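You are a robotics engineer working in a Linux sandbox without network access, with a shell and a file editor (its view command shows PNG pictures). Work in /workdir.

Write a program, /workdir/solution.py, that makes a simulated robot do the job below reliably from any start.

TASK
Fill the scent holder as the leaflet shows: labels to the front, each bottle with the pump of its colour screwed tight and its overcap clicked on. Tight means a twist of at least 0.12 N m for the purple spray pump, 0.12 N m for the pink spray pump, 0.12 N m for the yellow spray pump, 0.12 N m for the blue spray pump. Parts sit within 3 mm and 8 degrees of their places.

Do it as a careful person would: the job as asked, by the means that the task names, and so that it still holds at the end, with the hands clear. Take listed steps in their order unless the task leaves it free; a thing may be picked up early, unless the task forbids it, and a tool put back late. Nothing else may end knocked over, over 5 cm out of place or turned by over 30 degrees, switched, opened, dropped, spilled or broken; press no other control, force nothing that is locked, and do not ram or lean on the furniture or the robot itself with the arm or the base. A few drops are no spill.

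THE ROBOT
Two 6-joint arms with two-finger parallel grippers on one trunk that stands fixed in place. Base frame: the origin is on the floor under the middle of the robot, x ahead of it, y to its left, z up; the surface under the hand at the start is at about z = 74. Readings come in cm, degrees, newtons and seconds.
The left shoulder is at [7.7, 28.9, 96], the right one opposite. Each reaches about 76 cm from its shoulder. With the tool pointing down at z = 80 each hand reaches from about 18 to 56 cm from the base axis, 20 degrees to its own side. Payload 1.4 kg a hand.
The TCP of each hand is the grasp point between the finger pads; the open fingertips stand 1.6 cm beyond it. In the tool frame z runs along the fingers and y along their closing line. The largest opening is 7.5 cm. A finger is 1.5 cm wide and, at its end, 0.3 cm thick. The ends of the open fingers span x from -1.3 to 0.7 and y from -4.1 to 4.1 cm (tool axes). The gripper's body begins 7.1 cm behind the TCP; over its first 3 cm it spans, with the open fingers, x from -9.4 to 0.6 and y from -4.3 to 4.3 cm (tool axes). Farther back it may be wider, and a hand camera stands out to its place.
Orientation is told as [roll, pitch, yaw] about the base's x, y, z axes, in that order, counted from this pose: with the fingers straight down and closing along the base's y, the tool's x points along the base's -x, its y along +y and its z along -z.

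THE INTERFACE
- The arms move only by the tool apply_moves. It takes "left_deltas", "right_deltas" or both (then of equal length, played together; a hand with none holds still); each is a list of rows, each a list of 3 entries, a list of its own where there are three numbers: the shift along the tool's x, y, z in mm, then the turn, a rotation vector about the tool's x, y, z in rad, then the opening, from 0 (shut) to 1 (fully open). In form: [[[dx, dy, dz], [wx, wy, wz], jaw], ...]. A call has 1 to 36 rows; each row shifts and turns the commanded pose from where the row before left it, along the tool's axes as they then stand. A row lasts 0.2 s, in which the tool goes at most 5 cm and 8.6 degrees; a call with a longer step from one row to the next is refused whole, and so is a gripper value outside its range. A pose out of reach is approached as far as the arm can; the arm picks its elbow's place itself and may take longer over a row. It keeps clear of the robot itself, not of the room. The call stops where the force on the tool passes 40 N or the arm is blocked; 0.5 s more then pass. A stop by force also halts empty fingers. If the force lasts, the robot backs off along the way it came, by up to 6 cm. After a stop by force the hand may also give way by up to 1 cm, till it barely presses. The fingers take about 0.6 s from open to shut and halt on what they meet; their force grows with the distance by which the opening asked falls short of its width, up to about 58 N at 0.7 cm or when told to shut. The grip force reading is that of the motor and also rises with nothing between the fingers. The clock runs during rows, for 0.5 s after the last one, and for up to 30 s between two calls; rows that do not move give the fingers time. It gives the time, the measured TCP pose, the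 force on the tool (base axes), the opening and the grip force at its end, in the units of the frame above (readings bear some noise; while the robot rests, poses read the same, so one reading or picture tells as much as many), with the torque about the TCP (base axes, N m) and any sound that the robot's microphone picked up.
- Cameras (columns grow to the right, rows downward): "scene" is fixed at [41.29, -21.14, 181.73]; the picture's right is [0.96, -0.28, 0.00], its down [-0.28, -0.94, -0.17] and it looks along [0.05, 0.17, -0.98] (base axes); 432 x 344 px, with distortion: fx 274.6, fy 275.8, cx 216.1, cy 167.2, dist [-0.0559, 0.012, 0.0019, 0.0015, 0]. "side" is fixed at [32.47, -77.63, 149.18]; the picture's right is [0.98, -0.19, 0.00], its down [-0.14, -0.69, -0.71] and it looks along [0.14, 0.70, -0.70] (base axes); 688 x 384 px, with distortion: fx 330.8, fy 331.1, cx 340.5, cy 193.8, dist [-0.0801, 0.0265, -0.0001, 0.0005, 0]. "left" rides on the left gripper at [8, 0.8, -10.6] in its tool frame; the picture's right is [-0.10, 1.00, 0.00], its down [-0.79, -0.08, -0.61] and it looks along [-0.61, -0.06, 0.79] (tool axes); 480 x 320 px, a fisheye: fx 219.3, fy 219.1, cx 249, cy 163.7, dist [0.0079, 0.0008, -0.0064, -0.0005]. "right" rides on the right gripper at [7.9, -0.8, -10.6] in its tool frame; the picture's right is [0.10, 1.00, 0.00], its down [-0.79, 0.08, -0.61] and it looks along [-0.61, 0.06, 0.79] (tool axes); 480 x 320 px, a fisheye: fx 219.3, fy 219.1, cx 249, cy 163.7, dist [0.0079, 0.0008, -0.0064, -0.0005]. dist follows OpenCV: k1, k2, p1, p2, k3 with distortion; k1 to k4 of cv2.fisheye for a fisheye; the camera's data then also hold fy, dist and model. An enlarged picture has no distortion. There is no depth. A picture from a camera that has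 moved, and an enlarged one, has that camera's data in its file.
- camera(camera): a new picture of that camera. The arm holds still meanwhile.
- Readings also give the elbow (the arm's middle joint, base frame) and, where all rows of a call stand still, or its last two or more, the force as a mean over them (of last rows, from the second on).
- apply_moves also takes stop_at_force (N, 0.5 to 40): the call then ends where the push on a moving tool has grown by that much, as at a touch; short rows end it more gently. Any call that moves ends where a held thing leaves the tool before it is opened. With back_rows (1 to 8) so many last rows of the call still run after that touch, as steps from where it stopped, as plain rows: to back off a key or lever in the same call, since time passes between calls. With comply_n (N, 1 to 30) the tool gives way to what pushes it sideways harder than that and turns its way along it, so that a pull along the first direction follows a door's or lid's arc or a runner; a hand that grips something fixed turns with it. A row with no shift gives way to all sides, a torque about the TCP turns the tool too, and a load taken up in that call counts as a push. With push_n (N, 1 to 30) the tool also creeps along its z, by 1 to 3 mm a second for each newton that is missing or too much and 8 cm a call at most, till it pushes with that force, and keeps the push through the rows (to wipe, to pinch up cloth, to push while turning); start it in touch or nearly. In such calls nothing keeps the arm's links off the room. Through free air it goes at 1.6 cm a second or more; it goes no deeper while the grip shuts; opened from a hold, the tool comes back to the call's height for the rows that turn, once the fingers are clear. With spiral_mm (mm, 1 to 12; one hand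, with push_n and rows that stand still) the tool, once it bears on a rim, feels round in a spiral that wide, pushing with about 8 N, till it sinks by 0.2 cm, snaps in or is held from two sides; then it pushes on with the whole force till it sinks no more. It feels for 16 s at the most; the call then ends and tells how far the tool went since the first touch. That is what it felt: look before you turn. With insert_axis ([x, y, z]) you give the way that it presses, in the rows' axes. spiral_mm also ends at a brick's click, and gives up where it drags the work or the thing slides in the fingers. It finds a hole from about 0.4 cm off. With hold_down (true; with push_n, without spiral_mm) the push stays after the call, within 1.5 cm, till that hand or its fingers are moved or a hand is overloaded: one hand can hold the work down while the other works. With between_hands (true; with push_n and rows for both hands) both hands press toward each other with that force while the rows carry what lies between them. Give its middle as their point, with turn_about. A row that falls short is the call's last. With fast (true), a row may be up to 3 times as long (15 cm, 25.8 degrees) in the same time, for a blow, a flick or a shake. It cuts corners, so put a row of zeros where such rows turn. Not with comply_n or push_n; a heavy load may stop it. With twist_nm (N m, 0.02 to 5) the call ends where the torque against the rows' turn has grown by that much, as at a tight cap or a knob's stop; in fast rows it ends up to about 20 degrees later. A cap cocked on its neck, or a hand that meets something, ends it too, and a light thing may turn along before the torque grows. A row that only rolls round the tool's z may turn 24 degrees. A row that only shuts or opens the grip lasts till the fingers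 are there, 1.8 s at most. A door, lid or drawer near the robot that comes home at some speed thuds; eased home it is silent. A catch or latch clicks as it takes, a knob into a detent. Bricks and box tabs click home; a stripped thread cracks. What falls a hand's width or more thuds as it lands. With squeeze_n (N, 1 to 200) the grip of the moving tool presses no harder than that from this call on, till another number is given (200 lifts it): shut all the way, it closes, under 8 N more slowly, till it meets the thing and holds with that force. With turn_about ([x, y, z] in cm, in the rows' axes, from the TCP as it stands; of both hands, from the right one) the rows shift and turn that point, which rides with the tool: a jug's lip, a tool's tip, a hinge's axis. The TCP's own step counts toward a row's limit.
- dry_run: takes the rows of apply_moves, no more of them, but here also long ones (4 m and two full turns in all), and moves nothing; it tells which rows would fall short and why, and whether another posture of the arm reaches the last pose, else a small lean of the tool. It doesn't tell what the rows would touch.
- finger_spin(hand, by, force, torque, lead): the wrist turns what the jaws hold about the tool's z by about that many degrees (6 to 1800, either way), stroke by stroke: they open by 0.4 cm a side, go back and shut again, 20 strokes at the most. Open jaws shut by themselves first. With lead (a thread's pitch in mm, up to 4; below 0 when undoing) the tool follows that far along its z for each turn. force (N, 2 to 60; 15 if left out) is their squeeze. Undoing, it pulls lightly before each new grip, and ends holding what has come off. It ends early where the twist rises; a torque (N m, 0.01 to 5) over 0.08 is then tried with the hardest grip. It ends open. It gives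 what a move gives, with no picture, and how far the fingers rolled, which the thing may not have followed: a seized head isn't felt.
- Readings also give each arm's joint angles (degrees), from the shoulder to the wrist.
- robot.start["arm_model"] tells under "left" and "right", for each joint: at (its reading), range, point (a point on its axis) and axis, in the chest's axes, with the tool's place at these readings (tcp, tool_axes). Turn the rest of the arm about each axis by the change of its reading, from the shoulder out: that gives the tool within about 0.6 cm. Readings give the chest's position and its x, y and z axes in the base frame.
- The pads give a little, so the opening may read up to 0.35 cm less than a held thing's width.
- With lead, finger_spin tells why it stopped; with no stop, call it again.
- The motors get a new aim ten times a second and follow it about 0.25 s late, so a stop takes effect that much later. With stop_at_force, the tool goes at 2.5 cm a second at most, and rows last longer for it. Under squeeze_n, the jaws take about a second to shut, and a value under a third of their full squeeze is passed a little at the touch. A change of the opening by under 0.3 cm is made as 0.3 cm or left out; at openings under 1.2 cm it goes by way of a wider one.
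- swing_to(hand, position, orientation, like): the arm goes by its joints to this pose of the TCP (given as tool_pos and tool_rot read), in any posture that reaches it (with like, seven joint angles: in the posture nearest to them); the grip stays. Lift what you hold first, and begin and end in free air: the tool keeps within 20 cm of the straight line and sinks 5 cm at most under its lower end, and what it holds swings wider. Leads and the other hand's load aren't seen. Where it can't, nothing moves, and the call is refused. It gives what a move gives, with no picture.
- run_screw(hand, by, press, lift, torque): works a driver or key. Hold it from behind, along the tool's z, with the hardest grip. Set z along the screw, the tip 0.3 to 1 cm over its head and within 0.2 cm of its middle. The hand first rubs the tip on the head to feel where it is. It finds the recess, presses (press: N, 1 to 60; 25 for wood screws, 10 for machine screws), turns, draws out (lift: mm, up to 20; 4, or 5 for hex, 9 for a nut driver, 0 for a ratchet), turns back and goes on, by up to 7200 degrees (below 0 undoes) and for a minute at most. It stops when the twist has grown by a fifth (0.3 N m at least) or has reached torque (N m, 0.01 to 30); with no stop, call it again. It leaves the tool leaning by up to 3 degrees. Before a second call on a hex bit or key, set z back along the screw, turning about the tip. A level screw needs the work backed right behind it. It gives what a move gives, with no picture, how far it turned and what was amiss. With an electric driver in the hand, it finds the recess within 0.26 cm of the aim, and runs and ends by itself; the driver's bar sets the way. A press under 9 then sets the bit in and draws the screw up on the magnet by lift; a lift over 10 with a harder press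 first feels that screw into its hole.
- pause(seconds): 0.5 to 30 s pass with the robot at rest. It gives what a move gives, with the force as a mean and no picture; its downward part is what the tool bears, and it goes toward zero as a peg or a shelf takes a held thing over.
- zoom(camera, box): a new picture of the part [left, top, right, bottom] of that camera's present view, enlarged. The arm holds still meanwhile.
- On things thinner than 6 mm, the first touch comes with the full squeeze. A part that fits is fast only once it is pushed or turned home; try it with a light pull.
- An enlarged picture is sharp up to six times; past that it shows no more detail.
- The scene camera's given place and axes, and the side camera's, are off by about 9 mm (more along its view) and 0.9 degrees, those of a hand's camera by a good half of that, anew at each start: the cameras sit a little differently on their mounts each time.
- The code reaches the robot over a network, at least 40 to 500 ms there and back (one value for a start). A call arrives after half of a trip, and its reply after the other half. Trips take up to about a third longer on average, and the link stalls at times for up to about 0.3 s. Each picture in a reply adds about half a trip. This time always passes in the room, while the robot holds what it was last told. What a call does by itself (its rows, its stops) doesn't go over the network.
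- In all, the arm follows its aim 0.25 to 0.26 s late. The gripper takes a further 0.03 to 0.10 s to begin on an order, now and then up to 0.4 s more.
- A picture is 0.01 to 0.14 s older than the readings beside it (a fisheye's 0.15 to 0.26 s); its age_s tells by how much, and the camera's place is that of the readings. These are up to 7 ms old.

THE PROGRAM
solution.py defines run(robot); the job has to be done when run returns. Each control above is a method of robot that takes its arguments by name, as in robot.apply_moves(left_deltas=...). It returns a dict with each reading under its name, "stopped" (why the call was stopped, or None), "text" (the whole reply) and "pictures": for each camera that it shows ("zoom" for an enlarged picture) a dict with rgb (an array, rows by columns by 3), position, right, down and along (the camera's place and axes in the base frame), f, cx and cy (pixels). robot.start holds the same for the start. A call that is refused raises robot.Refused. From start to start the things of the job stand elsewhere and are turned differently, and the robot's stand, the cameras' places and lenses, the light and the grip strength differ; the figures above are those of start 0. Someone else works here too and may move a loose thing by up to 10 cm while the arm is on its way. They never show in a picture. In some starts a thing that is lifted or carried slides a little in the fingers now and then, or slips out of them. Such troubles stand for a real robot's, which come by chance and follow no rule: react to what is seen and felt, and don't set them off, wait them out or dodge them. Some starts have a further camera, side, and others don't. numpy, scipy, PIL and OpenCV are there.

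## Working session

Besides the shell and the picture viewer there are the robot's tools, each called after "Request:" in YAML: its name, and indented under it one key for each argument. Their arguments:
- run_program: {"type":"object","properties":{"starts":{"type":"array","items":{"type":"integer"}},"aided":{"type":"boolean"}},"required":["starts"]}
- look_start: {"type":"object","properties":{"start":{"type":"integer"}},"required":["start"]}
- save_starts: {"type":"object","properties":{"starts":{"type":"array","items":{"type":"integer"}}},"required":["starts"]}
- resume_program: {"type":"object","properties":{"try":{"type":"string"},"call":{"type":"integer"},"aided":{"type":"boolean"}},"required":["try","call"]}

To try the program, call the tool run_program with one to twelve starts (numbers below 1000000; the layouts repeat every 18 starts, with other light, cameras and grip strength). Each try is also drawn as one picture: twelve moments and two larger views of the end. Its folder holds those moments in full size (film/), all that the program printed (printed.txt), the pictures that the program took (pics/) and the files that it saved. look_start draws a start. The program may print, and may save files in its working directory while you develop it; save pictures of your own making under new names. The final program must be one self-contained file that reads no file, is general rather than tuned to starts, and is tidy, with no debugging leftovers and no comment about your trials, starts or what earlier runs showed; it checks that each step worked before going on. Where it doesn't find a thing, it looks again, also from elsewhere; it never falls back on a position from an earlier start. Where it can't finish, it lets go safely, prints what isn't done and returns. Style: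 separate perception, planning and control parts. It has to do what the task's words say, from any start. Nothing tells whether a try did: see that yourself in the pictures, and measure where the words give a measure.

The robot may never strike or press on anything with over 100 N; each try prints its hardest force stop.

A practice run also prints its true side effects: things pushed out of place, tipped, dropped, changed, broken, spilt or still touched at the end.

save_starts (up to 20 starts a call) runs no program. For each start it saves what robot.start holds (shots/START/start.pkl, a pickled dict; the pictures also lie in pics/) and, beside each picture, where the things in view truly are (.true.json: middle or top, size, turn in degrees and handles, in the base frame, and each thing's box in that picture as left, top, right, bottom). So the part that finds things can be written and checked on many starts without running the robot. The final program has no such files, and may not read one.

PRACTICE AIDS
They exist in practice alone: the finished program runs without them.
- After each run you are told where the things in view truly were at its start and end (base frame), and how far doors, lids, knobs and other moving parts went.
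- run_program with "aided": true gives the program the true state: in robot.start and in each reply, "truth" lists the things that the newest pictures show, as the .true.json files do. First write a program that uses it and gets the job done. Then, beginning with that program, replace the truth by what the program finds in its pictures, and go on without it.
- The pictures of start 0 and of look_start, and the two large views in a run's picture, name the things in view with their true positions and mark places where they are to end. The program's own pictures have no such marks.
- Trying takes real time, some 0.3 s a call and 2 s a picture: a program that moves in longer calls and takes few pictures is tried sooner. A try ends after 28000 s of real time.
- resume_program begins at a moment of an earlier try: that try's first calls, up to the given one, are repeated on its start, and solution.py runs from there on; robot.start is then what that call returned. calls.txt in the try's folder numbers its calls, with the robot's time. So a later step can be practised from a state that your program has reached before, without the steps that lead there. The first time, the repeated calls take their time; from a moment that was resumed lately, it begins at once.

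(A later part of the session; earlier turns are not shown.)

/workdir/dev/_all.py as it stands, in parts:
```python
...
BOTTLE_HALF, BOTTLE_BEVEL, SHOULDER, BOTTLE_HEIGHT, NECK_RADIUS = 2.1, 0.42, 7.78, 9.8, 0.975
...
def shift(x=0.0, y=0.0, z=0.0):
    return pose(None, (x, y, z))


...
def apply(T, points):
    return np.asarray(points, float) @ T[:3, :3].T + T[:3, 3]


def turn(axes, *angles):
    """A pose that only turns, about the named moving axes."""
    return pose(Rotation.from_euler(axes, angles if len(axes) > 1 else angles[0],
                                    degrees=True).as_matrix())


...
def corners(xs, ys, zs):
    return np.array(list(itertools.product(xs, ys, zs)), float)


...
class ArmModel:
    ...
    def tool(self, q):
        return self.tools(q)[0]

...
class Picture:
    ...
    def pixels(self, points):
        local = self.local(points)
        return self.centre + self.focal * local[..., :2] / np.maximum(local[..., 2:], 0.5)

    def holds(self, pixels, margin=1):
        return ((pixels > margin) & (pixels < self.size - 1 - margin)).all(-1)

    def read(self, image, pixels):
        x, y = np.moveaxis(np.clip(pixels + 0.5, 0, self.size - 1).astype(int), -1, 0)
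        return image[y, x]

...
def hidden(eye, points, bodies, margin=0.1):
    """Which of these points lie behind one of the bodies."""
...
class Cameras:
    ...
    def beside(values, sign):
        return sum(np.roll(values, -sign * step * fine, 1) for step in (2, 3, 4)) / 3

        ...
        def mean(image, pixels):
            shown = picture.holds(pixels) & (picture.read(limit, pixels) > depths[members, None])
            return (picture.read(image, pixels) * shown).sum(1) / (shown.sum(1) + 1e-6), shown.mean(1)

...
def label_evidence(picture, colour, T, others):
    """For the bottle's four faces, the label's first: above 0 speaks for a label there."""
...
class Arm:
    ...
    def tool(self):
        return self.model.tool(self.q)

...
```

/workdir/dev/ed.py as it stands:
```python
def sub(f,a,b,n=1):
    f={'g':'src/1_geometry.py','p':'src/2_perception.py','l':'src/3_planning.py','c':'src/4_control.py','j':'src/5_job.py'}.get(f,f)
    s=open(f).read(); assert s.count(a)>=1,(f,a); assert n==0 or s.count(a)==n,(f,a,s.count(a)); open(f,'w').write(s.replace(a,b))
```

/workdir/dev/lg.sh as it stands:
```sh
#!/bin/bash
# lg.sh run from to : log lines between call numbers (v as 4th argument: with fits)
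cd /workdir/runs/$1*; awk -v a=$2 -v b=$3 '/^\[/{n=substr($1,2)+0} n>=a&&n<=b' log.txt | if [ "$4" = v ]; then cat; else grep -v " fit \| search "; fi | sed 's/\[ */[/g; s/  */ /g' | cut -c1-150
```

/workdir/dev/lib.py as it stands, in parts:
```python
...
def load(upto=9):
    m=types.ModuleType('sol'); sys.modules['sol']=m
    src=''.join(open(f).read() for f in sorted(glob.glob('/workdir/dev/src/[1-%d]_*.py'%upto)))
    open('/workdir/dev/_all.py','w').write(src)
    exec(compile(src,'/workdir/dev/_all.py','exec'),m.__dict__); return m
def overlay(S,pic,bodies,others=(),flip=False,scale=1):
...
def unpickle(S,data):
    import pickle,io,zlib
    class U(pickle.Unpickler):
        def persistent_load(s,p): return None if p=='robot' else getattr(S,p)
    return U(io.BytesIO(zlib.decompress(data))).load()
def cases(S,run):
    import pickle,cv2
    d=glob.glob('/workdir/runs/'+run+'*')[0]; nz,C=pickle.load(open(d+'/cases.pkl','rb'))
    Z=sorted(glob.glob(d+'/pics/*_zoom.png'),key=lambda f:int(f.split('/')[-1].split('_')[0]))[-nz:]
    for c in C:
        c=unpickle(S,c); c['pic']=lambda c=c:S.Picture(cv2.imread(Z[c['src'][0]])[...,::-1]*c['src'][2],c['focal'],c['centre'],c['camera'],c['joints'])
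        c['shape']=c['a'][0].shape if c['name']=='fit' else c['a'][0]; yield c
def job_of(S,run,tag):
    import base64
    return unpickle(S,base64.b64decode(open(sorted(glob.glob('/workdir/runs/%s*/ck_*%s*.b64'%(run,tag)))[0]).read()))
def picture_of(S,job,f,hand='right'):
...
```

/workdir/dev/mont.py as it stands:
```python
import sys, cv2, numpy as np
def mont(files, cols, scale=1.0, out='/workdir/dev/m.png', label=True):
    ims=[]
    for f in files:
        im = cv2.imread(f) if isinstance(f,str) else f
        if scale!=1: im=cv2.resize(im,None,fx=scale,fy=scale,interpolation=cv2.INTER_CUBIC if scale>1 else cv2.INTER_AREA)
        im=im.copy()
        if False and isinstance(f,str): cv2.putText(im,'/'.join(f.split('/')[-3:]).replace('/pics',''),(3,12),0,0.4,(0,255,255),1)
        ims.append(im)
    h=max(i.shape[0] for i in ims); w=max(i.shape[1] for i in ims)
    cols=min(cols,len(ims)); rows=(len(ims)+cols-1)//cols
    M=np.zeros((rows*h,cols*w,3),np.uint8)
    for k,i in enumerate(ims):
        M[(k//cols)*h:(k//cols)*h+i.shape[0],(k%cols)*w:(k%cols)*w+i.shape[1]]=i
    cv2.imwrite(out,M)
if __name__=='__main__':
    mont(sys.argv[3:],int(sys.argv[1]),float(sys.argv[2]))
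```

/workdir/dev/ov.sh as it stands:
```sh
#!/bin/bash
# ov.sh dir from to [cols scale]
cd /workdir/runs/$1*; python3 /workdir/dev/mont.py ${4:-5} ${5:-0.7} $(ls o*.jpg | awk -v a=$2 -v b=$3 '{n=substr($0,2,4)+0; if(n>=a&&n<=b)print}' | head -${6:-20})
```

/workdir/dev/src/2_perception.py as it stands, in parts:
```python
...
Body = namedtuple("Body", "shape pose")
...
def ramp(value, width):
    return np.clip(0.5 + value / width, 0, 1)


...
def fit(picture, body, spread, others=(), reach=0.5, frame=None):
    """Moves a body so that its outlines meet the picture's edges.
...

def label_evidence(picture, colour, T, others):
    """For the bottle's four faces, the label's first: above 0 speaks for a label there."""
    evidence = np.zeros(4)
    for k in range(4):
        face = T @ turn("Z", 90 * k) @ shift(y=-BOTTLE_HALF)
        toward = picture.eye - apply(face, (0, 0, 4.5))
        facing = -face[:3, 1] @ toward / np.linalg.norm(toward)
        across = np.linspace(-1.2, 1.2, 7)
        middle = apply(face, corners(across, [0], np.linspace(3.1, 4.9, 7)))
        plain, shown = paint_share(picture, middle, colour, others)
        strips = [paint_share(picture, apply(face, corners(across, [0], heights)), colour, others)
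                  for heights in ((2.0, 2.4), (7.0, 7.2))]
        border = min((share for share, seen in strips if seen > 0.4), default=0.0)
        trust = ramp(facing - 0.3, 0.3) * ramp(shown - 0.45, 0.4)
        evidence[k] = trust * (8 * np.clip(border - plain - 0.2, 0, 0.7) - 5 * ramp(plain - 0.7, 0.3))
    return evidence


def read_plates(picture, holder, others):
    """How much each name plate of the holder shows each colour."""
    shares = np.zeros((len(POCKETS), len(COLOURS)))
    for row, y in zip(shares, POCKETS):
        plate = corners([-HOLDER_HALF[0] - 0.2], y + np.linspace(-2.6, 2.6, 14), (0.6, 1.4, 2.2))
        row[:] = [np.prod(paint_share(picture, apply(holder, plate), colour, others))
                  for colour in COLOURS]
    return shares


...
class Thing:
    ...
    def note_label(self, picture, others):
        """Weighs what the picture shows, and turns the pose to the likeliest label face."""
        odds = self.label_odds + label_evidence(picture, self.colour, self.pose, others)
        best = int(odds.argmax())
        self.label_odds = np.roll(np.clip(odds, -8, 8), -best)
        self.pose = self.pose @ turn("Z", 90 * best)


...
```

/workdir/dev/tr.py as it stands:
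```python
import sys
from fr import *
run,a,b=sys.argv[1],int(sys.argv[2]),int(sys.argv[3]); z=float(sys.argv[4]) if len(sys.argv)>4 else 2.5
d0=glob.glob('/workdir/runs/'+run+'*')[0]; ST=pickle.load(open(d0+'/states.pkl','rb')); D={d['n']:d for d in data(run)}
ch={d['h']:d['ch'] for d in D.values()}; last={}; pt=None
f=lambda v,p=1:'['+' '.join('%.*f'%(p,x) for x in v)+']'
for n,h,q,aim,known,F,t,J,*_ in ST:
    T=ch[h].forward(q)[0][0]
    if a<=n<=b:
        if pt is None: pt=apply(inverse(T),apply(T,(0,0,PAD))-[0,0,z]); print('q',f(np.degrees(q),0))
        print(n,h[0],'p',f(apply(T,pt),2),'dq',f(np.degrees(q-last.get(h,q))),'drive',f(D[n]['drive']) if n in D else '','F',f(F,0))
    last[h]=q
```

```bash
cd /workdir/dev && ./lg.sh 038_start1 998 1025 v | head -40; echo; ./lg.sh 038_start7 1200 1228 v | head -40; echo; ./lg.sh 038_start11 938 965 v | head -40; grep -h "MOVED stand" ../runs/038_start6/log.txt | tail -4 | cut -c1-150
```

```text
[1200 2235s] TEXT heard: snap
[1200 2235s] press [-1.6 -1.6 12.8] [0.13 0.1 0.29] ['snap']
[1204 2240s] fit pink 0.82 xyz [48.55 2.16 74.65] yaw -92.1 lean 0.5
[1204 2240s] axis fit 10.07 0.95
[1204 2240s] fit pink 0.82 xyz [48.55 2.16 74.64] yaw -92.1 lean 0.5
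[1204 2240s] stack 10.07 xyz [48.55 2.16 74.64] yaw -92.1 lean 0.5
[1204 2240s] DONE pink cap None
[1204 2240s] CHECKPOINT pinkcap
[1204 2240s] INSTALL yellow cap
[1204 2240s] inspect yellow cap
[1204 2240s] go right xyz [33.6 -23.6 85.7] head 10 lean 20
[1206 2247s] search yellow 0.95 xyz [38.72 -24.16 74.22] yaw 3.8 lean 0.3
[1206 2247s] PLAN yellow cap xyz [38.72 -24.16 74. ] yaw 3.8 lean 0.0 right xyz [38.6 -24.4 76.7] head 64 lean 20 final
[1206 2247s] pick right yellow cap xyz [-0.2 -0.3 2.7] head 60 lean 20
[1206 2247s] go right xyz [38.6 -24.4 81.2] head 64 lean 20
[1208 2251s] search yellow 0.00 None
[1208 2251s] fit yellow 0.00 xyz [38.72 -24.16 74. ] yaw 3.8 lean 0.0
[1208 2251s] SETBACK the yellow cap is not where it was ['install', 'carry', 'pick', 'locate']
[1208 2251s] TROUBLE yellow cap the yellow cap is not where it was
[1208 2251s] CHECKPOINT rec
[1208 2251s] recover yellow cap
[1209 2252s] withdraw right
[1209 2252s] find yellow cap
[1209 2252s] go right xyz [19. -50. 97.] head -58 lean 0
[1220 2261s] MOVED stand xyz [52.45 -41.35 74.04] yaw 83.8 lean 0.0 -> xyz [53.68 -33.4 74. ] yaw 83.1 lean 0.0
[1220 2261s] fit yellow 0.35 xyz [45.93 -5.08 74. ] yaw -0.1 lean 0.0
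[1220 2261s] fit yellow 1.00 xyz [44.22 -28.07 74. ] yaw -0.8 lean 0.0
[1220 2261s] fit yellow 0.71 xyz [45.62 -29.25 75.23] yaw 142.1 lean 90.0
[1220 2261s] fit yellow 0.50 xyz [43.41 -27.24 75.23] yaw 101.3 lean 90.0
[1220 2261s] fit yellow 0.57 xyz [43.16 -27.74 75.24] yaw 159.8 lean 90.0
[1220 2261s] fit yellow 0.51 xyz [43.38 -27.5 75.23] yaw 134.4 lean 90.0
[1220 2261s] fit yellow 0.67 xyz [45.32 -29.54 75.24] yaw 129.9 lean 90.0
[1220 2261s] fit yellow 0.62 xyz [44.17 -28.03 77. ] yaw 177.8 lean 180.0
[1220 2261s] fit yellow 0.62 xyz [44.19 -28.03 77. ] yaw -178.3 lean 180.0
[1220 2261s] fit yellow 0.62 xyz [44.2 -28.04 77. ] yaw 178.7 lean 180.0
[1220 2261s] SURVEY ['yellow cap'] missing []
[1220 2261s] spot yellow cap [44.22 -28.07 75.97]
[1220 2261s] go right xyz [38.8 -27. 91.2] head 3 lean 10
[1222 2269s] search yellow 0.89 xyz [44.07 -28.05 74.13] yaw -2.6 lean 0.1
[1222 2269s] search yellow 0.58 xyz [42.7 -28.06 75.26] yaw 169.4 lean 90.0

[938 1837s] DONE blue pump None
[938 1837s] CHECKPOINT bluepump
[938 1837s] INSTALL purple cap
[938 1837s] inspect purple cap
[938 1837s] go right xyz [28.7 -26.2 86.7] head 8 lean 20
[940 1843s] search purple 0.95 xyz [33.6 -26.33 74.08] yaw 1.3 lean 0.4
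[940 1843s] PLAN purple cap xyz [33.6 -26.33 74. ] yaw 1.3 lean 0.0 right xyz [33.6 -26.8 76.7] head 91 lean 30 final
[940 1843s] pick right purple cap xyz [-0. -0.4 2.7] head 90 lean 30
[940 1843s] go right xyz [33.6 -26.8 81.2] head 91 lean 30
[942 1848s] search purple 0.96 xyz [33.61 -26.33 74.21] yaw 5.9 lean 0.2
[945 1851s] search purple 0.35 xyz [34.12 -25.89 74.45] yaw 6.8 lean 0.2
[945 1851s] fit purple 0.25 xyz [34.13 -25.97 74.49] yaw 6.0 lean 0.2
[945 1851s] SETBACK the purple cap is not where it was ['install', 'carry', 'pick', 'locate']
[945 1851s] TROUBLE purple cap the purple cap is not where it was
[945 1851s] CHECKPOINT rec
[945 1851s] recover purple cap
[946 1853s] withdraw right
[947 1855s] find purple cap
[947 1855s] go right xyz [19. -50. 97.] head -58 lean 0
[958 1864s] fit purple 0.45 xyz [34. -26.3 74. ] yaw 0.2 lean 0.0
[958 1864s] fit purple 0.87 xyz [33.62 -26.36 74. ] yaw -0.3 lean 0.0
[958 1864s] fit purple 0.33 xyz [34.8 -24.62 75.23] yaw -56.0 lean 90.0
[958 1864s] fit purple 0.44 xyz [35.25 -27.59 75.23] yaw 18.9 lean 90.0
[958 1864s] fit purple 0.43 xyz [33.33 -27.24 75.23] yaw 52.8 lean 90.0
[958 1864s] fit purple 0.43 xyz [34.94 -26.32 75.23] yaw -42.2 lean 90.0
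[958 1864s] fit purple 0.33 xyz [32.87 -25.96 75.23] yaw -113.8 lean 90.0
[958 1864s] fit purple 0.49 xyz [33.98 -26.3 77. ] yaw 179.9 lean 180.0
[958 1864s] fit purple 0.41 xyz [33.59 -26.35 77. ] yaw -179.4 lean 180.0
[958 1864s] fit purple 0.55 xyz [33.92 -26.27 77. ] yaw 179.8 lean 180.0
[958 1864s] SURVEY ['purple cap'] missing []
[958 1864s] spot purple cap [33.62 -26.36 75.97]
[958 1864s] go right xyz [28.6 -26.3 92.2] head 8 lean 10
[960 1873s] search purple 0.84 xyz [33.65 -26.34 74.03] yaw 3.9 lean 0.2
[960 1873s] search purple 0.62 xyz [35.31 -25.91 75.31] yaw -161.2 lean 90.0
[960 1873s] fit purple 0.59 xyz [35.33 -25.96 75.11] yaw -173.4 lean 82.0
[960 1873s] fit purple 0.59 xyz [35.29 -25.97 75.38] yaw 73.9 lean 101.8
[960 1873s] fit purple 0.78 xyz [35.95 -25.9 73.81] yaw -108.2 lean 79.3
[960 1873s] fit purple 0.80 xyz [35.61 -26.01 74.06] yaw 167.9 lean 70.0
[960 1873s] fit purple 0.53 xyz [34.81 -26.05 76.2 ] yaw -0.0 lean 109.6
[960 1873s] search purple 0.68 xyz [33.65 -26.33 76.91] yaw -177.6 lean 179.9
[933 1895s] MOVED stand xyz [ 47.28 -37.7   74.  ] yaw 53.5 lean 0.0 -> xyz [ 53.58 -38.72  73.98] yaw 90.1 lean 0.1
[940 1914s] MOVED stand xyz [ 53.58 -38.72  73.98] yaw 90.1 lean 0.1 -> xyz [ 57.56 -37.01  74.  ] yaw 114.4 lean 0.0
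[1076 2166s] MOVED stand xyz [ 57.56 -37.01  74.  ] yaw 114.4 lean 0.0 -> xyz [ 53.48 -33.86  74.04] yaw 90.3 lean 0.0
[1146 2290s] MOVED stand xyz [ 53.48 -33.86  74.04] yaw 90.3 lean 0.0 -> xyz [ 53.48 -38.75  74.06] yaw 90.5 lean 0.0./lg.sh: line 3: cd: too many arguments
awk: fatal: cannot open file `log.txt' for reading: No such file or directory
```

```bash
cd /workdir/dev && sed -i 's#cd /workdir/runs/$1\*;#cd $(ls -d /workdir/runs/$1* | head -1);#' lg.sh ov.sh && ./lg.sh 038_start1 1000 1005 v; python3 mont.py 4 0.9 $(ls ../runs/038_start1/o100[1-5]_*.jpg ../runs/038_start11/o094[2-5]_*.jpg ../runs/038_start11/o026[3-7]_*.jpg | head -12)
```

```text
[1000 2053s] search purple 0.96 xyz [39.96 -38.05 74.03] yaw -2.4 lean 0.6
[1000 2053s] PLAN purple cap xyz [39.96 -38.05 74. ] yaw -2.4 lean 0.0 right xyz [40. -37.6 76.7] head -92 lean 30 final
[1000 2053s] pick right purple cap xyz [0. 0.4 2.7] head -90 lean 30
[1000 2053s] go right xyz [40. -37.6 81.2] head -92 lean 30
[1002 2058s] search purple 0.95 xyz [40.06 -37.88 74.09] yaw 2.1 lean 0.2
[1005 2061s] search purple 0.23 xyz [40.56 -38.5 74.24] yaw 0.8 lean 0.2
[1005 2061s] fit purple 0.12 xyz [40.59 -38.45 74.24] yaw -0.9 lean 0.2
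[1005 2061s] SETBACK the purple cap is not where it was ['install', 'carry', 'pick', 'locate']
[1005 2061s] TROUBLE purple cap the purple cap is not where it was
[1005 2061s] CHECKPOINT rec
[1005 2061s] recover purple cap
```

View /workdir/dev/m.png

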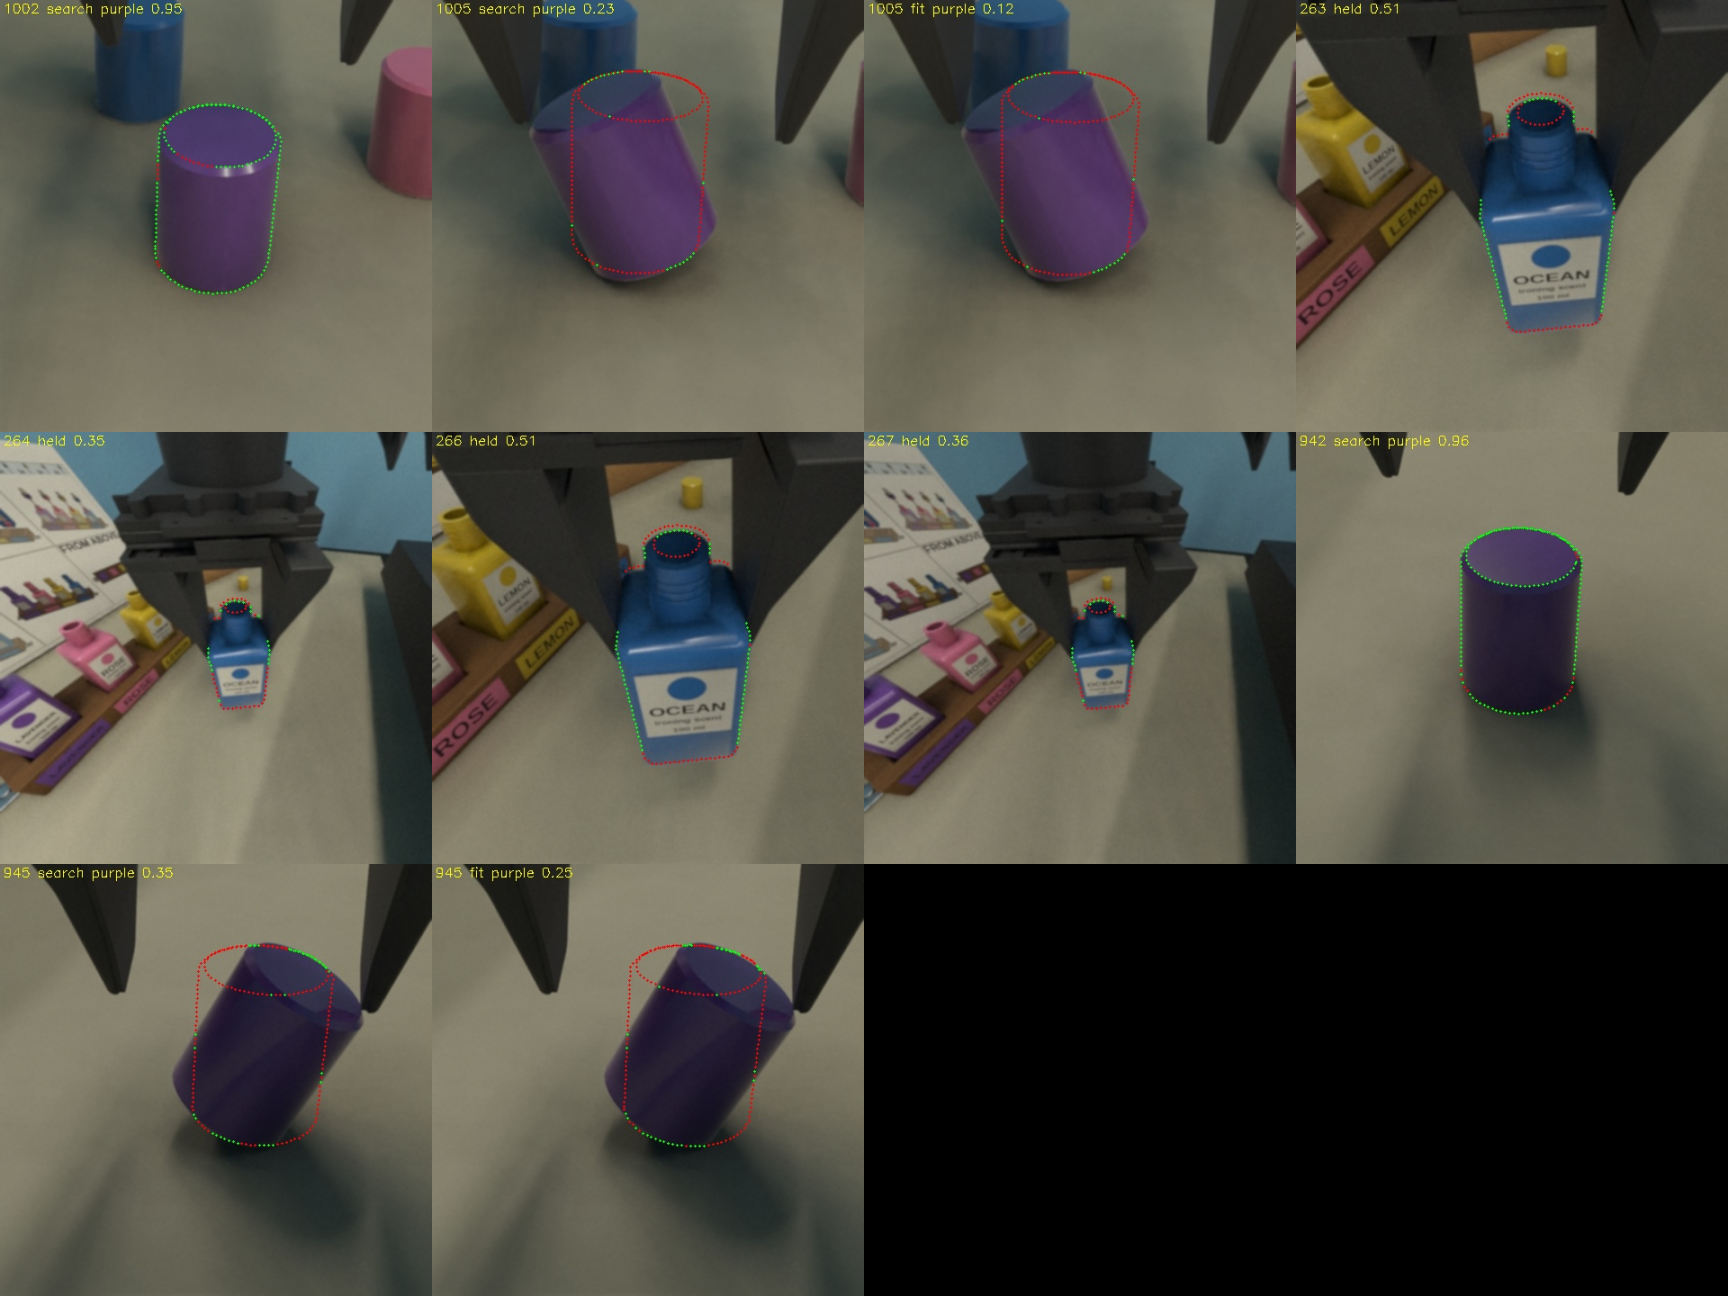

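```bash
cd /workdir/dev && sed -i "s#d0=glob.glob('/workdir/runs/'+run+'\*')\[0\]#d0=sorted(glob.glob('/workdir/runs/'+run+'*'))[0]#" tr.py; cat fr.py | head -30; python3 - <<'E'
import pickle,glob,numpy as np,re
from lib import *
S=load()
np.set_printoptions(precision=1,suppress=True,linewidth=200)
for run,a,b in (('038_start1',998,1006),('038_start11',938,946)):
    d='/workdir/runs/'+run
    job=unpickle(S,__import__('base64').b64decode(open(glob.glob(d+'/ck_*cal*')[0]).read()))
    for s in pickle.load(open(d+'/states.pkl','rb')):
        if a<=s[0]<=b:
            m=job.calibration.models[s[1]]
            print(s[0],s[1],'pad',S.apply(m.tool(s[2]),(0,0,S.PAD)),'aimpad',S.apply(m.tool(s[3]),(0,0,S.PAD)),'q',np.degrees(s[2]),'aim-q',np.degrees(s[3]-s[2]))
E
cd ../runs; for d in 038_*; do grep -A12 " pick " $d/log.txt | grep -v "search\| fit " | awk '/ pick /{k=$5" "$6; f=0} /settle/&&!f{f=1; print k,$0}' ; done | sed 's/\[ */[/g; s/  */ /g' | awk '{print $2,$6,$7,$8}' | tr -d '[]' | awk '{l=sqrt($2*$2+$3*$3); printf "%s lat %.2f dz %.2f\n",$1,l,$4}' | sort -k3 -n -r | head -30
```

```text
from lib import *; S=load(); globals().update({k:v for k,v in S.__dict__.items() if not k.startswith('__')})
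import pickle,base64
np.set_printoptions(precision=2,suppress=True,linewidth=200,floatmode='fixed',sign=' ')
def data(run):
    d=glob.glob('/workdir/runs/'+run+'*')[0]
    R={n:(nm,k,r) for n,nm,k,r in pickle.load(open(d+'/raw.pkl','rb'))}; ST=pickle.load(open(d+'/states.pkl','rb'))
    st=pickle.load(open(glob.glob('/workdir/shots/%s/start.pkl'%run.split('start')[1])[0],'rb'))
    ch={h:Chain(st,h) for h in HANDS}; last={}; out=[]
    for n,h,q,aim,known,f,t,J,*_ in ST:
        rows=R[n][1].get(h+'_deltas')
        if rows and h in last and len(rows)>4 and not R[n][2]['stopped']:
            step=from_twist(np.r_[np.array(rows[-1][0])/10,rows[-1][1]])
            drive=ch[h].inverse(ch[h].forward(aim)[0][0]@inverse(step))[0]
            out.append(dict(n=n,h=h,q=np.degrees(q),dq=np.degrees(q-last[h]),drive=np.degrees(drive-q),eased=np.degrees(aim-q),rows=len(rows),f=f,t=t,ch=ch[h],w=R[n][2][h+'_gripper_width']))
        last[h]=q
    return out
998 right pad [ 48.7 -16.6  89.5] aimpad [ 48.8 -16.5  90.5] q [ 18.   38.1  70.6  62.2 100.9  37.3] aim-q [ 0.2 -1.3 -0.3  0.3  0.3  0.2]
999 right pad [ 35.9 -36.1  85.7] aimpad [ 35.9 -36.1  85.9] q [-11.    4.6 127.8  29.6  92.4   1.1] aim-q [-0.2 -0.4 -0.2  0.4 -0.5 -0.5]
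1001 right pad [ 39.9 -38.   79.8] aimpad [ 40.  -38.   80.2] q [ -5.1  28.2 111.9  41.7 121.   86.3] aim-q [ 0.3 -0.3 -0.4  0.7  0.6  0.1]
1004 right pad [ 40.2 -37.8  77.9] aimpad [ 39.7 -37.9  77.9] q [ -4.4  29.1 116.5  32.3 121.7  81.8] aim-q [ 0.1 -0.1  0.2  0.7  0.4 -0.8]
1006 right pad [ 40.2 -37.8  77.9] aimpad [ 39.7 -37.9  77.9] q [ -4.4  29.1 116.5  32.3 121.7  81.8] aim-q [ 0.1 -0.1  0.2  0.7  0.4 -0.8]
938 right pad [ 48.6 -16.6  89.3] aimpad [ 48.8 -16.4  89.5] q [ 17.3  40.8  66.   72.8 104.3  82.6] aim-q [ 0.1 -0.2 -0.1 -0.4 -0.1 -0. ]
939 right pad [ 28.8 -26.2  86.1] aimpad [ 29.  -26.3  85.6] q [  8.7 -12.2 141.8  33.3  90.    3.8] aim-q [-0.3  1.   0.6 -1.6 -0.3 -0.7]
941 right pad [ 33.3 -26.3  79.7] aimpad [ 33.6 -26.4  79.6] q [ -3.3  18.  128.2  40.8  59.6 -92.6] aim-q [-0.3  0.7 -0.4 -0.4 -0.3 -0.6]
944 right pad [ 33.7 -26.2  77.8] aimpad [ 33.3 -26.3  77.4] q [ -3.1  21.5 129.1  36.7  59.6 -98. ] aim-q [-0.1  0.9 -0.1  0.6  0.4 -0.1]
946 right pad [ 33.7 -26.2  77.8] aimpad [ 33.3 -26.3  77.4] q [ -3.1  21.5 129.1  36.7  59.6 -98. ] aim-q [-0.1  0.9 -0.1  0.5  0.4 -0.1]
pump lat 0.88 dz 0.77
cap lat 0.82 dz 0.32
bottle lat 0.79 dz -0.25
bottle lat 0.68 dz 0.93
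cap lat 0.67 dz 0.44
pump lat 0.66 dz 0.67
bottle lat 0.65 dz -0.40
bottle lat 0.64 dz 0.41
bottle lat 0.63 dz 0.91
pump lat 0.60 dz -0.18
pump lat 0.59 dz 0.50
pump lat 0.57 dz 0.42
pump lat 0.56 dz 0.42
bottle lat 0.56 dz 0.10
pump lat 0.54 dz 2.02
cap lat 0.52 dz 0.67
bottle lat 0.51 dz 0.38
cap lat 0.50 dz 0.81
cap lat 0.50 dz 0.18
pump lat 0.49 dz 0.32
bottle lat 0.48 dz 0.42
pump lat 0.47 dz 0.55
pump lat 0.47 dz 0.34
pump lat 0.47 dz 0.32
cap lat 0.46 dz 0.78
bottle lat 0.46 dz -0.26
pump lat 0.45 dz -0.25
bottle lat 0.45 dz 0.32
cap lat 0.43 dz 0.45
bottle lat 0.43 dz 0.30
```

```bash
cd /workdir/dev && sed -i "s#d=glob.glob('/workdir/runs/'+run+'\*')\[0\]#d=sorted(glob.glob('/workdir/runs/'+run+'*'))[0]#" lib.py fr.py && sed -i "s#'/workdir/runs/%s\*/ck_\*%s\*.b64'%(run,tag)#'/workdir/runs/%s/ck_*%s*.b64'%(run,tag)#" lib.py && nproc && cat > t30.py <<'E'
from lib import *
S=load(); import numpy as np, pickle, cv2
from multiprocessing import Pool
def work(s):
    out=[]
    for c in cases(S,'038_start%d'%s):
        if c['name']=='held': sh=c['a'][0].shape; others=c['a'][2]
        elif c['name']=='search': sh=c['a'][0]; others=c['a'][3] if len(c['a'])>3 else ()
        else: continue
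        if sh[0].paint not in S.COLOURS or len(sh[0].points)<100 or sh[0].radius<3 or c['r'].pose is None or c['r'].score<0.5: continue
        pic=c['pic'](); T=c['r'].pose; col=sh[0].paint
        old=S.label_evidence(pic,col,T,others)
        for k in range(4):
            face=T@S.turn('Z',90*k)@S.shift(y=-S.BOTTLE_HALF); toward=pic.eye-S.apply(face,(0,0,4.5))
            facing=-face[:3,1]@toward/np.linalg.norm(toward)
            if facing<0.15: continue
            X,Z=np.meshgrid(np.arange(-2.4,2.41,0.05),np.arange(8,0,-0.05))
            P=S.apply(face,np.c_[X.ravel(),0*X.ravel(),Z.ravel()])
            px=np.float32(pic.pixels(P)).reshape(*X.shape,2)
            patch=cv2.remap(pic.rgb,px,None,cv2.INTER_LINEAR)
            shown=(pic.holds(px.reshape(-1,2))&~S.hidden(pic.eye,P,others)).reshape(X.shape)
            out.append(dict(s=s,n=c['n'],name=c['name'],col=col,k=k,known=len(sh)==4,facing=facing,patch=np.float16(patch),shown=shown,old=old[k],score=c['r'].score))
    return out
if __name__=='__main__':
    with Pool(4) as p: D=sum(p.map(work,range(1,13)),[])
    pickle.dump(D,open('faces.pkl','wb')); print(len(D),sum(d['known'] for d in D))
E
time python3 t30.py
```

```text
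2
843 432
real	0m27.579s
user	0m53.300s
sys	0m0.907s
```

```bash
cd /workdir/dev && cat > t31.py <<'E'
import pickle,numpy as np,cv2,sys
D=pickle.load(open('faces.pkl','rb'))
def sheet(L,txt,cols=18):
    ims=[]
    for d in L:
        im=np.clip(np.float32(d['patch'])[...,::-1]*255,0,255).astype(np.uint8).copy(); im[~d['shown']]//=3
        for j,t in enumerate(txt(d)): cv2.putText(im,t,(1,10+148*j),0,0.36,(0,255,255),1)
        ims.append(im)
    while len(ims)%cols: ims.append(ims[0]*0)
    cv2.imwrite('m.png',np.vstack([np.hstack(ims[i:i+cols]) for i in range(0,len(ims),cols)]))
if __name__=='__main__':
    L=[d for d in D if d['col']=='blue' and d['facing']>0.25]
    print(len(L)); sheet(L[::max(1,len(L)//108+1)],lambda d:['%d %d f%.1f'%(d['s'],d['n'],d['facing']),'%.1f %s'%(d['old'],'K%d'%d['k'] if d['known'] else '')])
E
python3 t31.py
```

```text
339
```

View /workdir/dev/m.png

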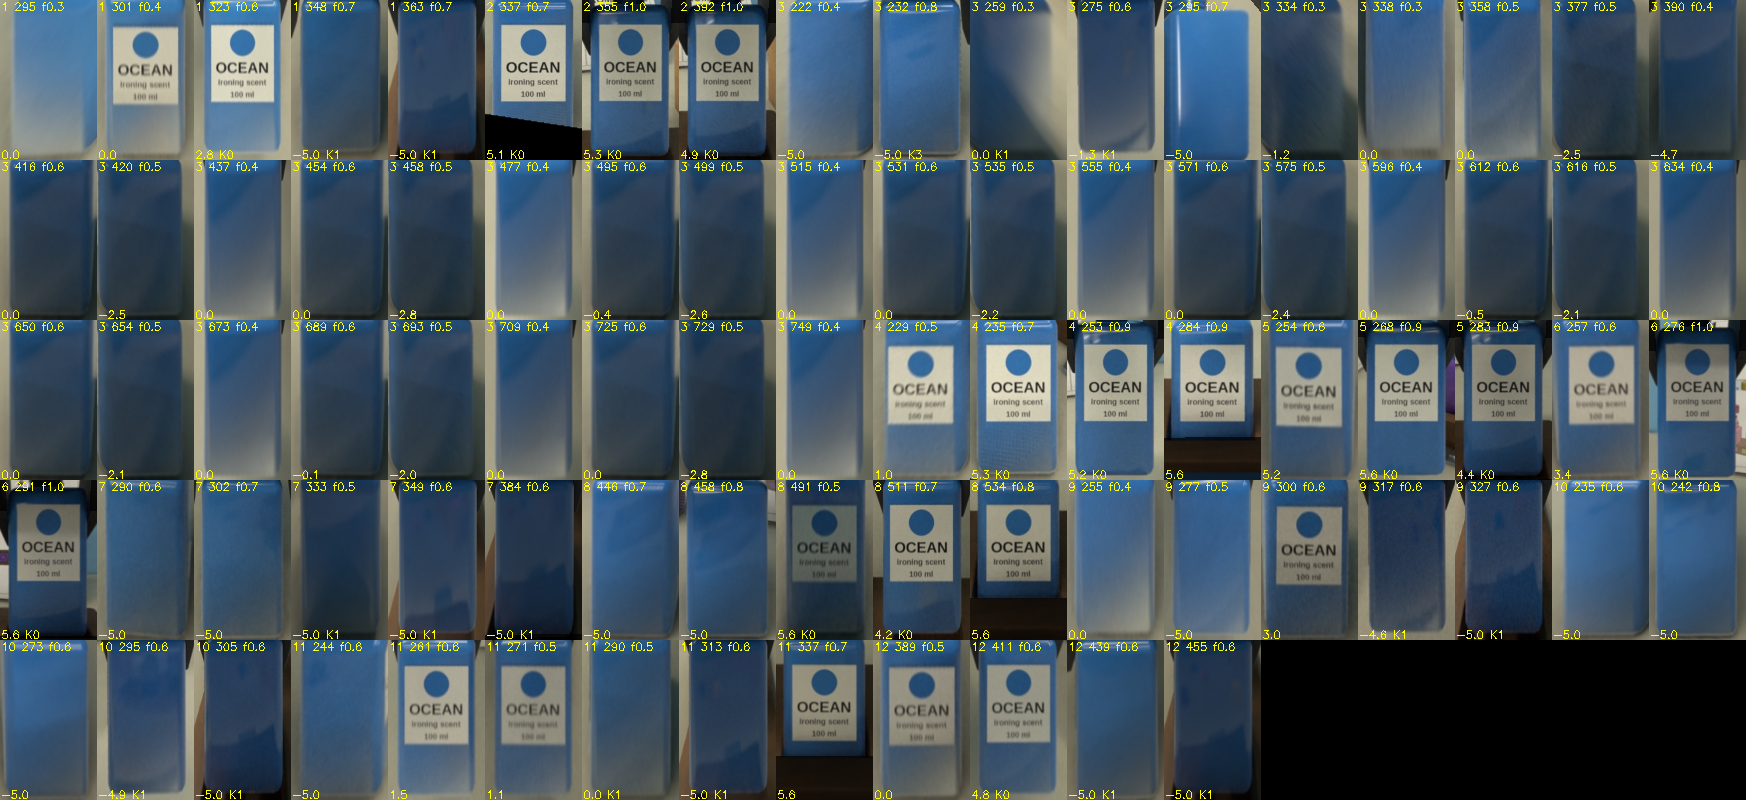

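```bash
cd /workdir/dev && cat > t32.py <<'E'
from t31 import *
xs=np.arange(-2.4,2.41,0.05); zs=np.arange(8,0,-0.05)
def measure(d):
    ix=np.nonzero(abs(xs)<1.06)[0][::2]; iz=np.nonzero((zs>2.6)&(zs<6.6))[0][::2]
    v=np.float32(d['patch']).sum(2)[np.ix_(iz,ix)]; sh=d['shown'][np.ix_(iz,ix)]
    k=3
    bend=abs(v[2*k:]+v[:-2*k]-2*v[k:-k])/(v[2*k:]+v[:-2*k]+2*v[k:-k]+0.1)
    ok=sh[2*k:]&sh[:-2*k]&sh[k:-k]
    return (np.percentile(bend[ok],60) if ok.any() else 0),ok.mean()
for d in D: d['m'],d['vis']=measure(d)
L=[d for d in D if d['facing']>0.2 and d['vis']>0.4]
for lab in (True,False):
    m=[d['m'] for d in L if d['known'] and (d['k']==0)==lab]; print(lab,len(m),np.percentile(m,[0,1,5,50,95,99,100]).round(3))
L.sort(key=lambda d:d['m']); M=[d for d in L if 0.007<d['m']<0.04]; print(len(L),len(M))
sheet(M[:108],lambda d:['%d %d f%.2f'%(d['s'],d['n'],d['facing']),'%.3f %s'%(d['m'],'K%d'%d['k'] if d['known'] else '')])
E
python3 t32.py
```

```text
True 266 [0.066 0.073 0.08  0.096 0.122 0.133 0.134]
False 165 [0.003 0.003 0.004 0.006 0.013 0.016 0.017]
825 81
```

View /workdir/dev/m.png

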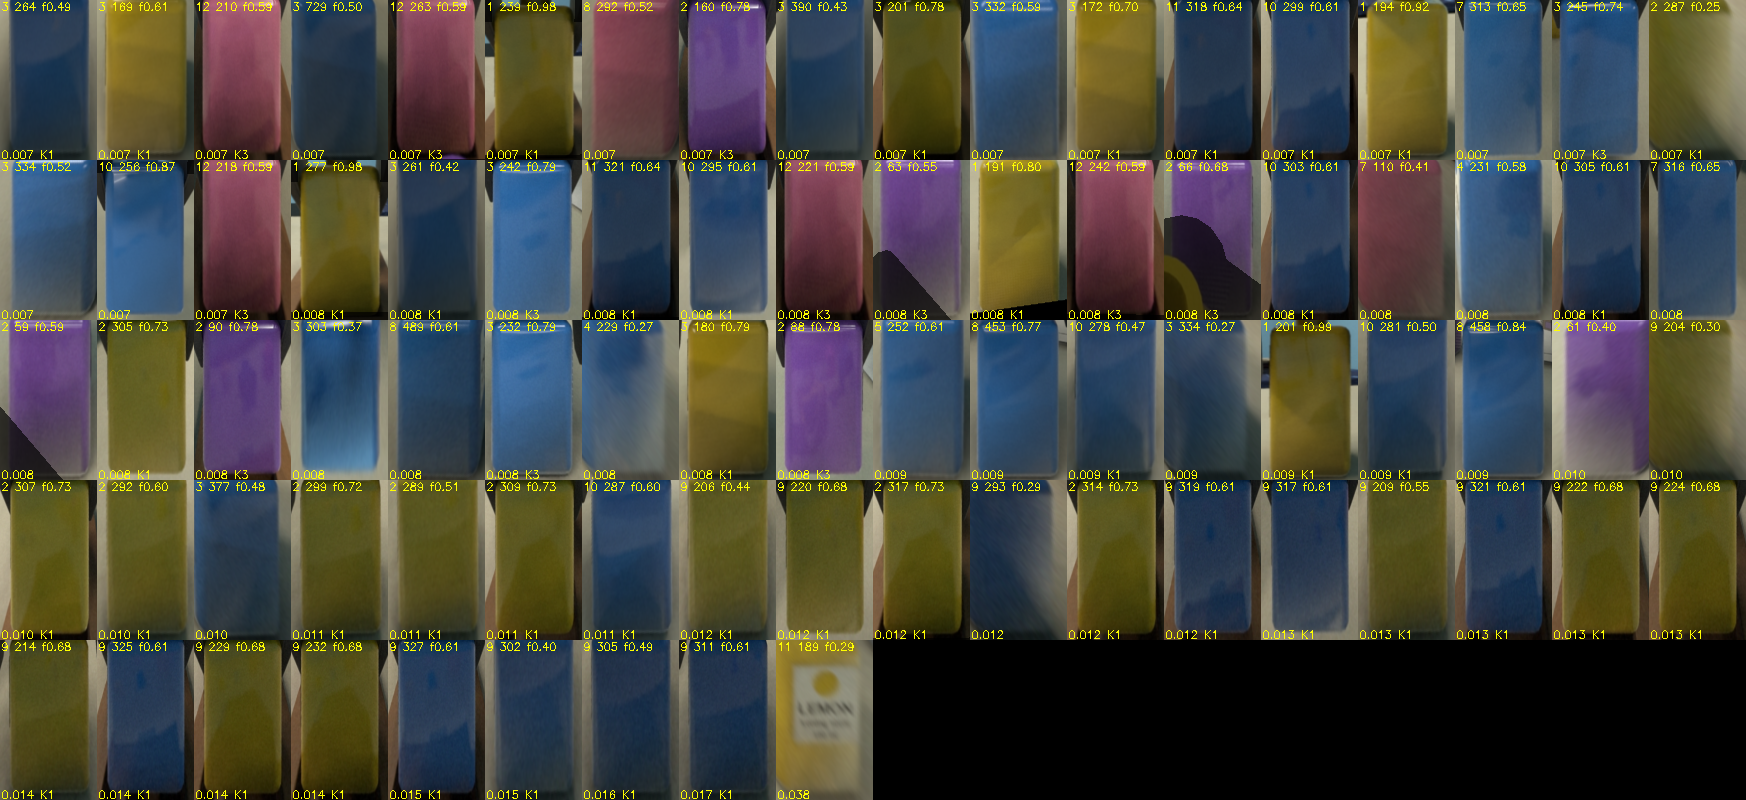

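```bash
cd /workdir/dev && python3 - <<'E'
import re
from ed import sub
s=open('src/2_perception.py').read()
a=s.index('def label_evidence'); b=s.index('def read_plates')
s=s[:a]+'''def label_evidence(picture, T, others):
    """For the bottle's four faces, the label's first: above 0 speaks for lines of print there."""
    evidence = np.zeros(4)
    for k in range(4):
        face = T @ turn("Z", 90 * k) @ shift(y=-BOTTLE_HALF)
        toward = picture.eye - apply(face, (0, 0, 4.5))
        facing = -face[:3, 1] @ toward / np.linalg.norm(toward)
        points = apply(face, corners(np.linspace(-1, 1, 15), [0], np.linspace(2.9, 6.3, 35)))
        rows = np.array([picture.pixels(points + step * face[:3, 2]) for step in (-0.3, 0, 0.3)])
        shown = picture.holds(rows).all(0) & ~hidden(picture.eye, points, others, 0.4)
        if facing > 0.25 and shown.mean() > 0.35:
            below, at, above = picture.read(picture.rgb, rows[:, shown]).sum(2)
            detail = np.percentile(abs(below + above - 2 * at) / (below + above + 2 * at + 0.1), 60)
            evidence[k] = ramp(facing - 0.3, 0.2) * (10 * ramp(detail - 0.03, 0.03) - 5)
    return evidence


'''+s[b:]
s=s.replace("label_evidence(picture, self.colour, self.pose, others)","label_evidence(picture, self.pose, others)")
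open('src/2_perception.py','w').write(s)
E
sed -i 's/S.label_evidence(pic,col,T,others)/S.label_evidence(pic,T,others)/' t30.py && python3 t30.py && python3 - <<'E'
import pickle,numpy as np
D=pickle.load(open('/workdir/dev/faces.pkl','rb'))
for lab in (True,False):
    m=[d['old'] for d in D if d['known'] and (d['k']==0)==lab and d['facing']>0.4]; print(lab,len(m),np.percentile(m,[0,1,5,50,95,99,100]).round(2))
print(np.histogram([d['old'] for d in D if d['facing']>0.3],bins=np.arange(-5.5,6,1))[0])
E
cat > t33.py <<'E'
# refit every recorded case with the present source; compare scores by paint
from lib import *
S=load(); import numpy as np, pickle, sys, time
from multiprocessing import Pool
PAINT=sys.argv[2].split(',') if len(sys.argv)>2 else S.COLOURS
def work(s):
    out=[]
    for c in cases(S,'038_start%d'%s):
        sh=c['a'][0] if c['name']=='search' else c['a'][0].shape
        if sh[0].paint not in PAINT or c['r'].pose is None or c['src'][1] not in S.HANDS or c['n']%2: continue
        if c['name']=='fit' and c['r'].score<0.3: continue
        pic=c['pic'](); T=c['r'].pose
        others=c['a'][2] if c['name']!='search' else c['a'][3]
        r=S.fit(pic,S.Body(sh,T),(0.4,0.4,0.4,1,1,3),others,0.3)
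        out.append((s,c['n'],c['name'],sh[0].paint,round(sh[0].radius,1),r.score,r.pose,T))
    return out
if __name__=='__main__':
    with Pool(2) as p: D=sum(p.map(work,range(1,13)),[])
    pickle.dump(D,open('refit_%s.pkl'%sys.argv[1],'wb'))
    for col in PAINT:
        for rad in sorted({d[4] for d in D}):
            L=[d for d in D if d[3]==col and d[4]==rad]
            if len(L)>5: print(col,rad,len(L),np.percentile([d[5] for d in L],[2,10,25,50]).round(2),'moved',np.percentile([np.linalg.norm(S.apply(d[6],(0,0,3))-S.apply(d[7],(0,0,3))) for d in L],[50,90,99]).round(2))
E
time python3 t33.py old
```

```text
843 432
True 265 [5. 5. 5. 5. 5. 5. 5.]
False 163 [-5.   -5.   -5.   -5.   -4.93 -2.37  0.  ]
[326  21  14   0   0   2   0   0   4   4 414]
purple 1.7 206 [0.33 0.38 0.43 0.74] moved [0.02 0.06 0.1 ]
purple 2.3 79 [0.41 0.49 0.63 0.77] moved [0.01 0.07 0.17]
purple 4.6 295 [0.49 0.66 0.73 0.81] moved [0.01 0.05 0.14]
pink 1.7 125 [0.25 0.37 0.48 0.88] moved [0.02 0.05 0.1 ]
pink 2.3 47 [0.7  0.71 0.73 0.77] moved [0.   0.06 0.1 ]
pink 4.6 295 [0.67 0.72 0.77 0.87] moved [0.01 0.04 0.1 ]
yellow 1.7 128 [0.41 0.48 0.63 0.86] moved [0.01 0.04 0.06]
yellow 2.3 63 [0.57 0.62 0.7  0.77] moved [0.01 0.03 0.09]
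yellow 4.6 274 [0.64 0.75 0.78 0.83] moved [0.01 0.04 0.11]
blue 1.7 67 [0.76 0.77 0.79 0.84] moved [0.01 0.05 0.07]
blue 2.3 56 [0.71 0.75 0.79 0.87] moved [0.   0.02 0.05]
blue 4.6 384 [0.55 0.62 0.69 0.77] moved [0.01 0.05 0.14]
real	0m42.061s
user	1m21.510s
sys	0m1.633s
```

```bash
cd /workdir/dev && python3 - <<'E'
from ed import sub
sub('p','''            inner = 0.4 * inner + 0.6 * maximum_filter1d(inner, band, 1, origin=(band - 1) // 2)
''','''            inner = 0.4 * inner + 0.6 * maximum_filter1d(inner, band, 1, origin=(band - 1) // 2)
        if edge.paint in TINTS:
            tint = colours / (colours.sum(2, keepdims=True) + 0.05) @ TINTS[edge.paint]
            inner = np.maximum(inner, 0.55 * ramp(beside(tint, -1) - beside(tint, 1) - 0.02, 0.02))
''')
sub('p','''
Body = namedtuple''','''# Where a glossy face mirrors the table, only a tint of its paint is left.
TINTS = {"purple": (0.1, -0.7, 0.7), "pink": (0.7, -0.7, 0.0), "yellow": (0.45, 0.35, -0.8),
         "blue": (-0.7, 0.0, 0.7)}

Body = namedtuple''')
E
time python3 t33.py tint; cat > t34.py <<'E'
import pickle,sys,numpy as np,cv2
from lib import *
S=load()
A=pickle.load(open('refit_old.pkl','rb')); B=pickle.load(open('refit_%s.pkl'%sys.argv[1],'rb'))
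d=np.array([np.linalg.norm(S.apply(a[6],(0,0,2))-S.apply(b[6],(0,0,2))) for a,b in zip(A,B)])
print(np.percentile(d,[50,90,99,100]).round(3))
top=np.argsort(-d)[:8]; ims=[]
for k in top:
    a,b=A[k],B[k]
    for c in cases(S,'038_start%d'%a[0]):
        sh=c['a'][0] if c['name']=='search' else c['a'][0].shape
        if c['n']==a[1] and c['name']==a[2] and c['r'].pose is not None and np.allclose(c['r'].pose,a[7]):
            pic=c['pic'](); others=c['a'][2] if c['name']!='search' else c['a'][3]
            for T,t in ((a[6],'old %.2f'%a[5]),(b[6],'new %.2f d %.2f'%(b[5],d[k]))):
                im=overlay(S,pic,[S.Body(sh,T)],others,True).copy(); cv2.putText(im,t,(3,14),0,0.5,(0,255,255),1); ims.append(im)
            break
cv2.imwrite('m.png',np.vstack([np.hstack(ims[i:i+4]) for i in range(0,16,4)]))
E
python3 t34.py tint
```

```text
purple 1.7 206 [0.33 0.38 0.43 0.75] moved [0.02 0.06 0.1 ]
purple 2.3 79 [0.41 0.52 0.63 0.92] moved [0.01 0.07 0.19]
purple 4.6 295 [0.49 0.67 0.85 0.91] moved [0.01 0.06 0.12]
pink 1.7 125 [0.27 0.37 0.48 0.9 ] moved [0.02 0.06 0.1 ]
pink 2.3 47 [0.71 0.73 0.75 0.84] moved [0.01 0.06 0.11]
pink 4.6 295 [0.71 0.78 0.82 0.89] moved [0.01 0.05 0.14]
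yellow 1.7 128 [0.41 0.5  0.64 0.86] moved [0.01 0.04 0.07]
yellow 2.3 63 [0.57 0.62 0.73 0.86] moved [0.01 0.03 0.09]
yellow 4.6 274 [0.7  0.76 0.8  0.87] moved [0.01 0.05 0.11]
blue 1.7 67 [0.89 0.92 0.94 0.96] moved [0.01 0.05 0.07]
blue 2.3 56 [0.85 0.9  0.92 0.93] moved [0.01 0.03 0.07]
blue 4.6 384 [0.75 0.84 0.88 0.93] moved [0.03 0.1  0.26]
[0.002 0.039 0.136 0.332]
real	0m45.508s
user	1m28.069s
sys	0m1.434s
```

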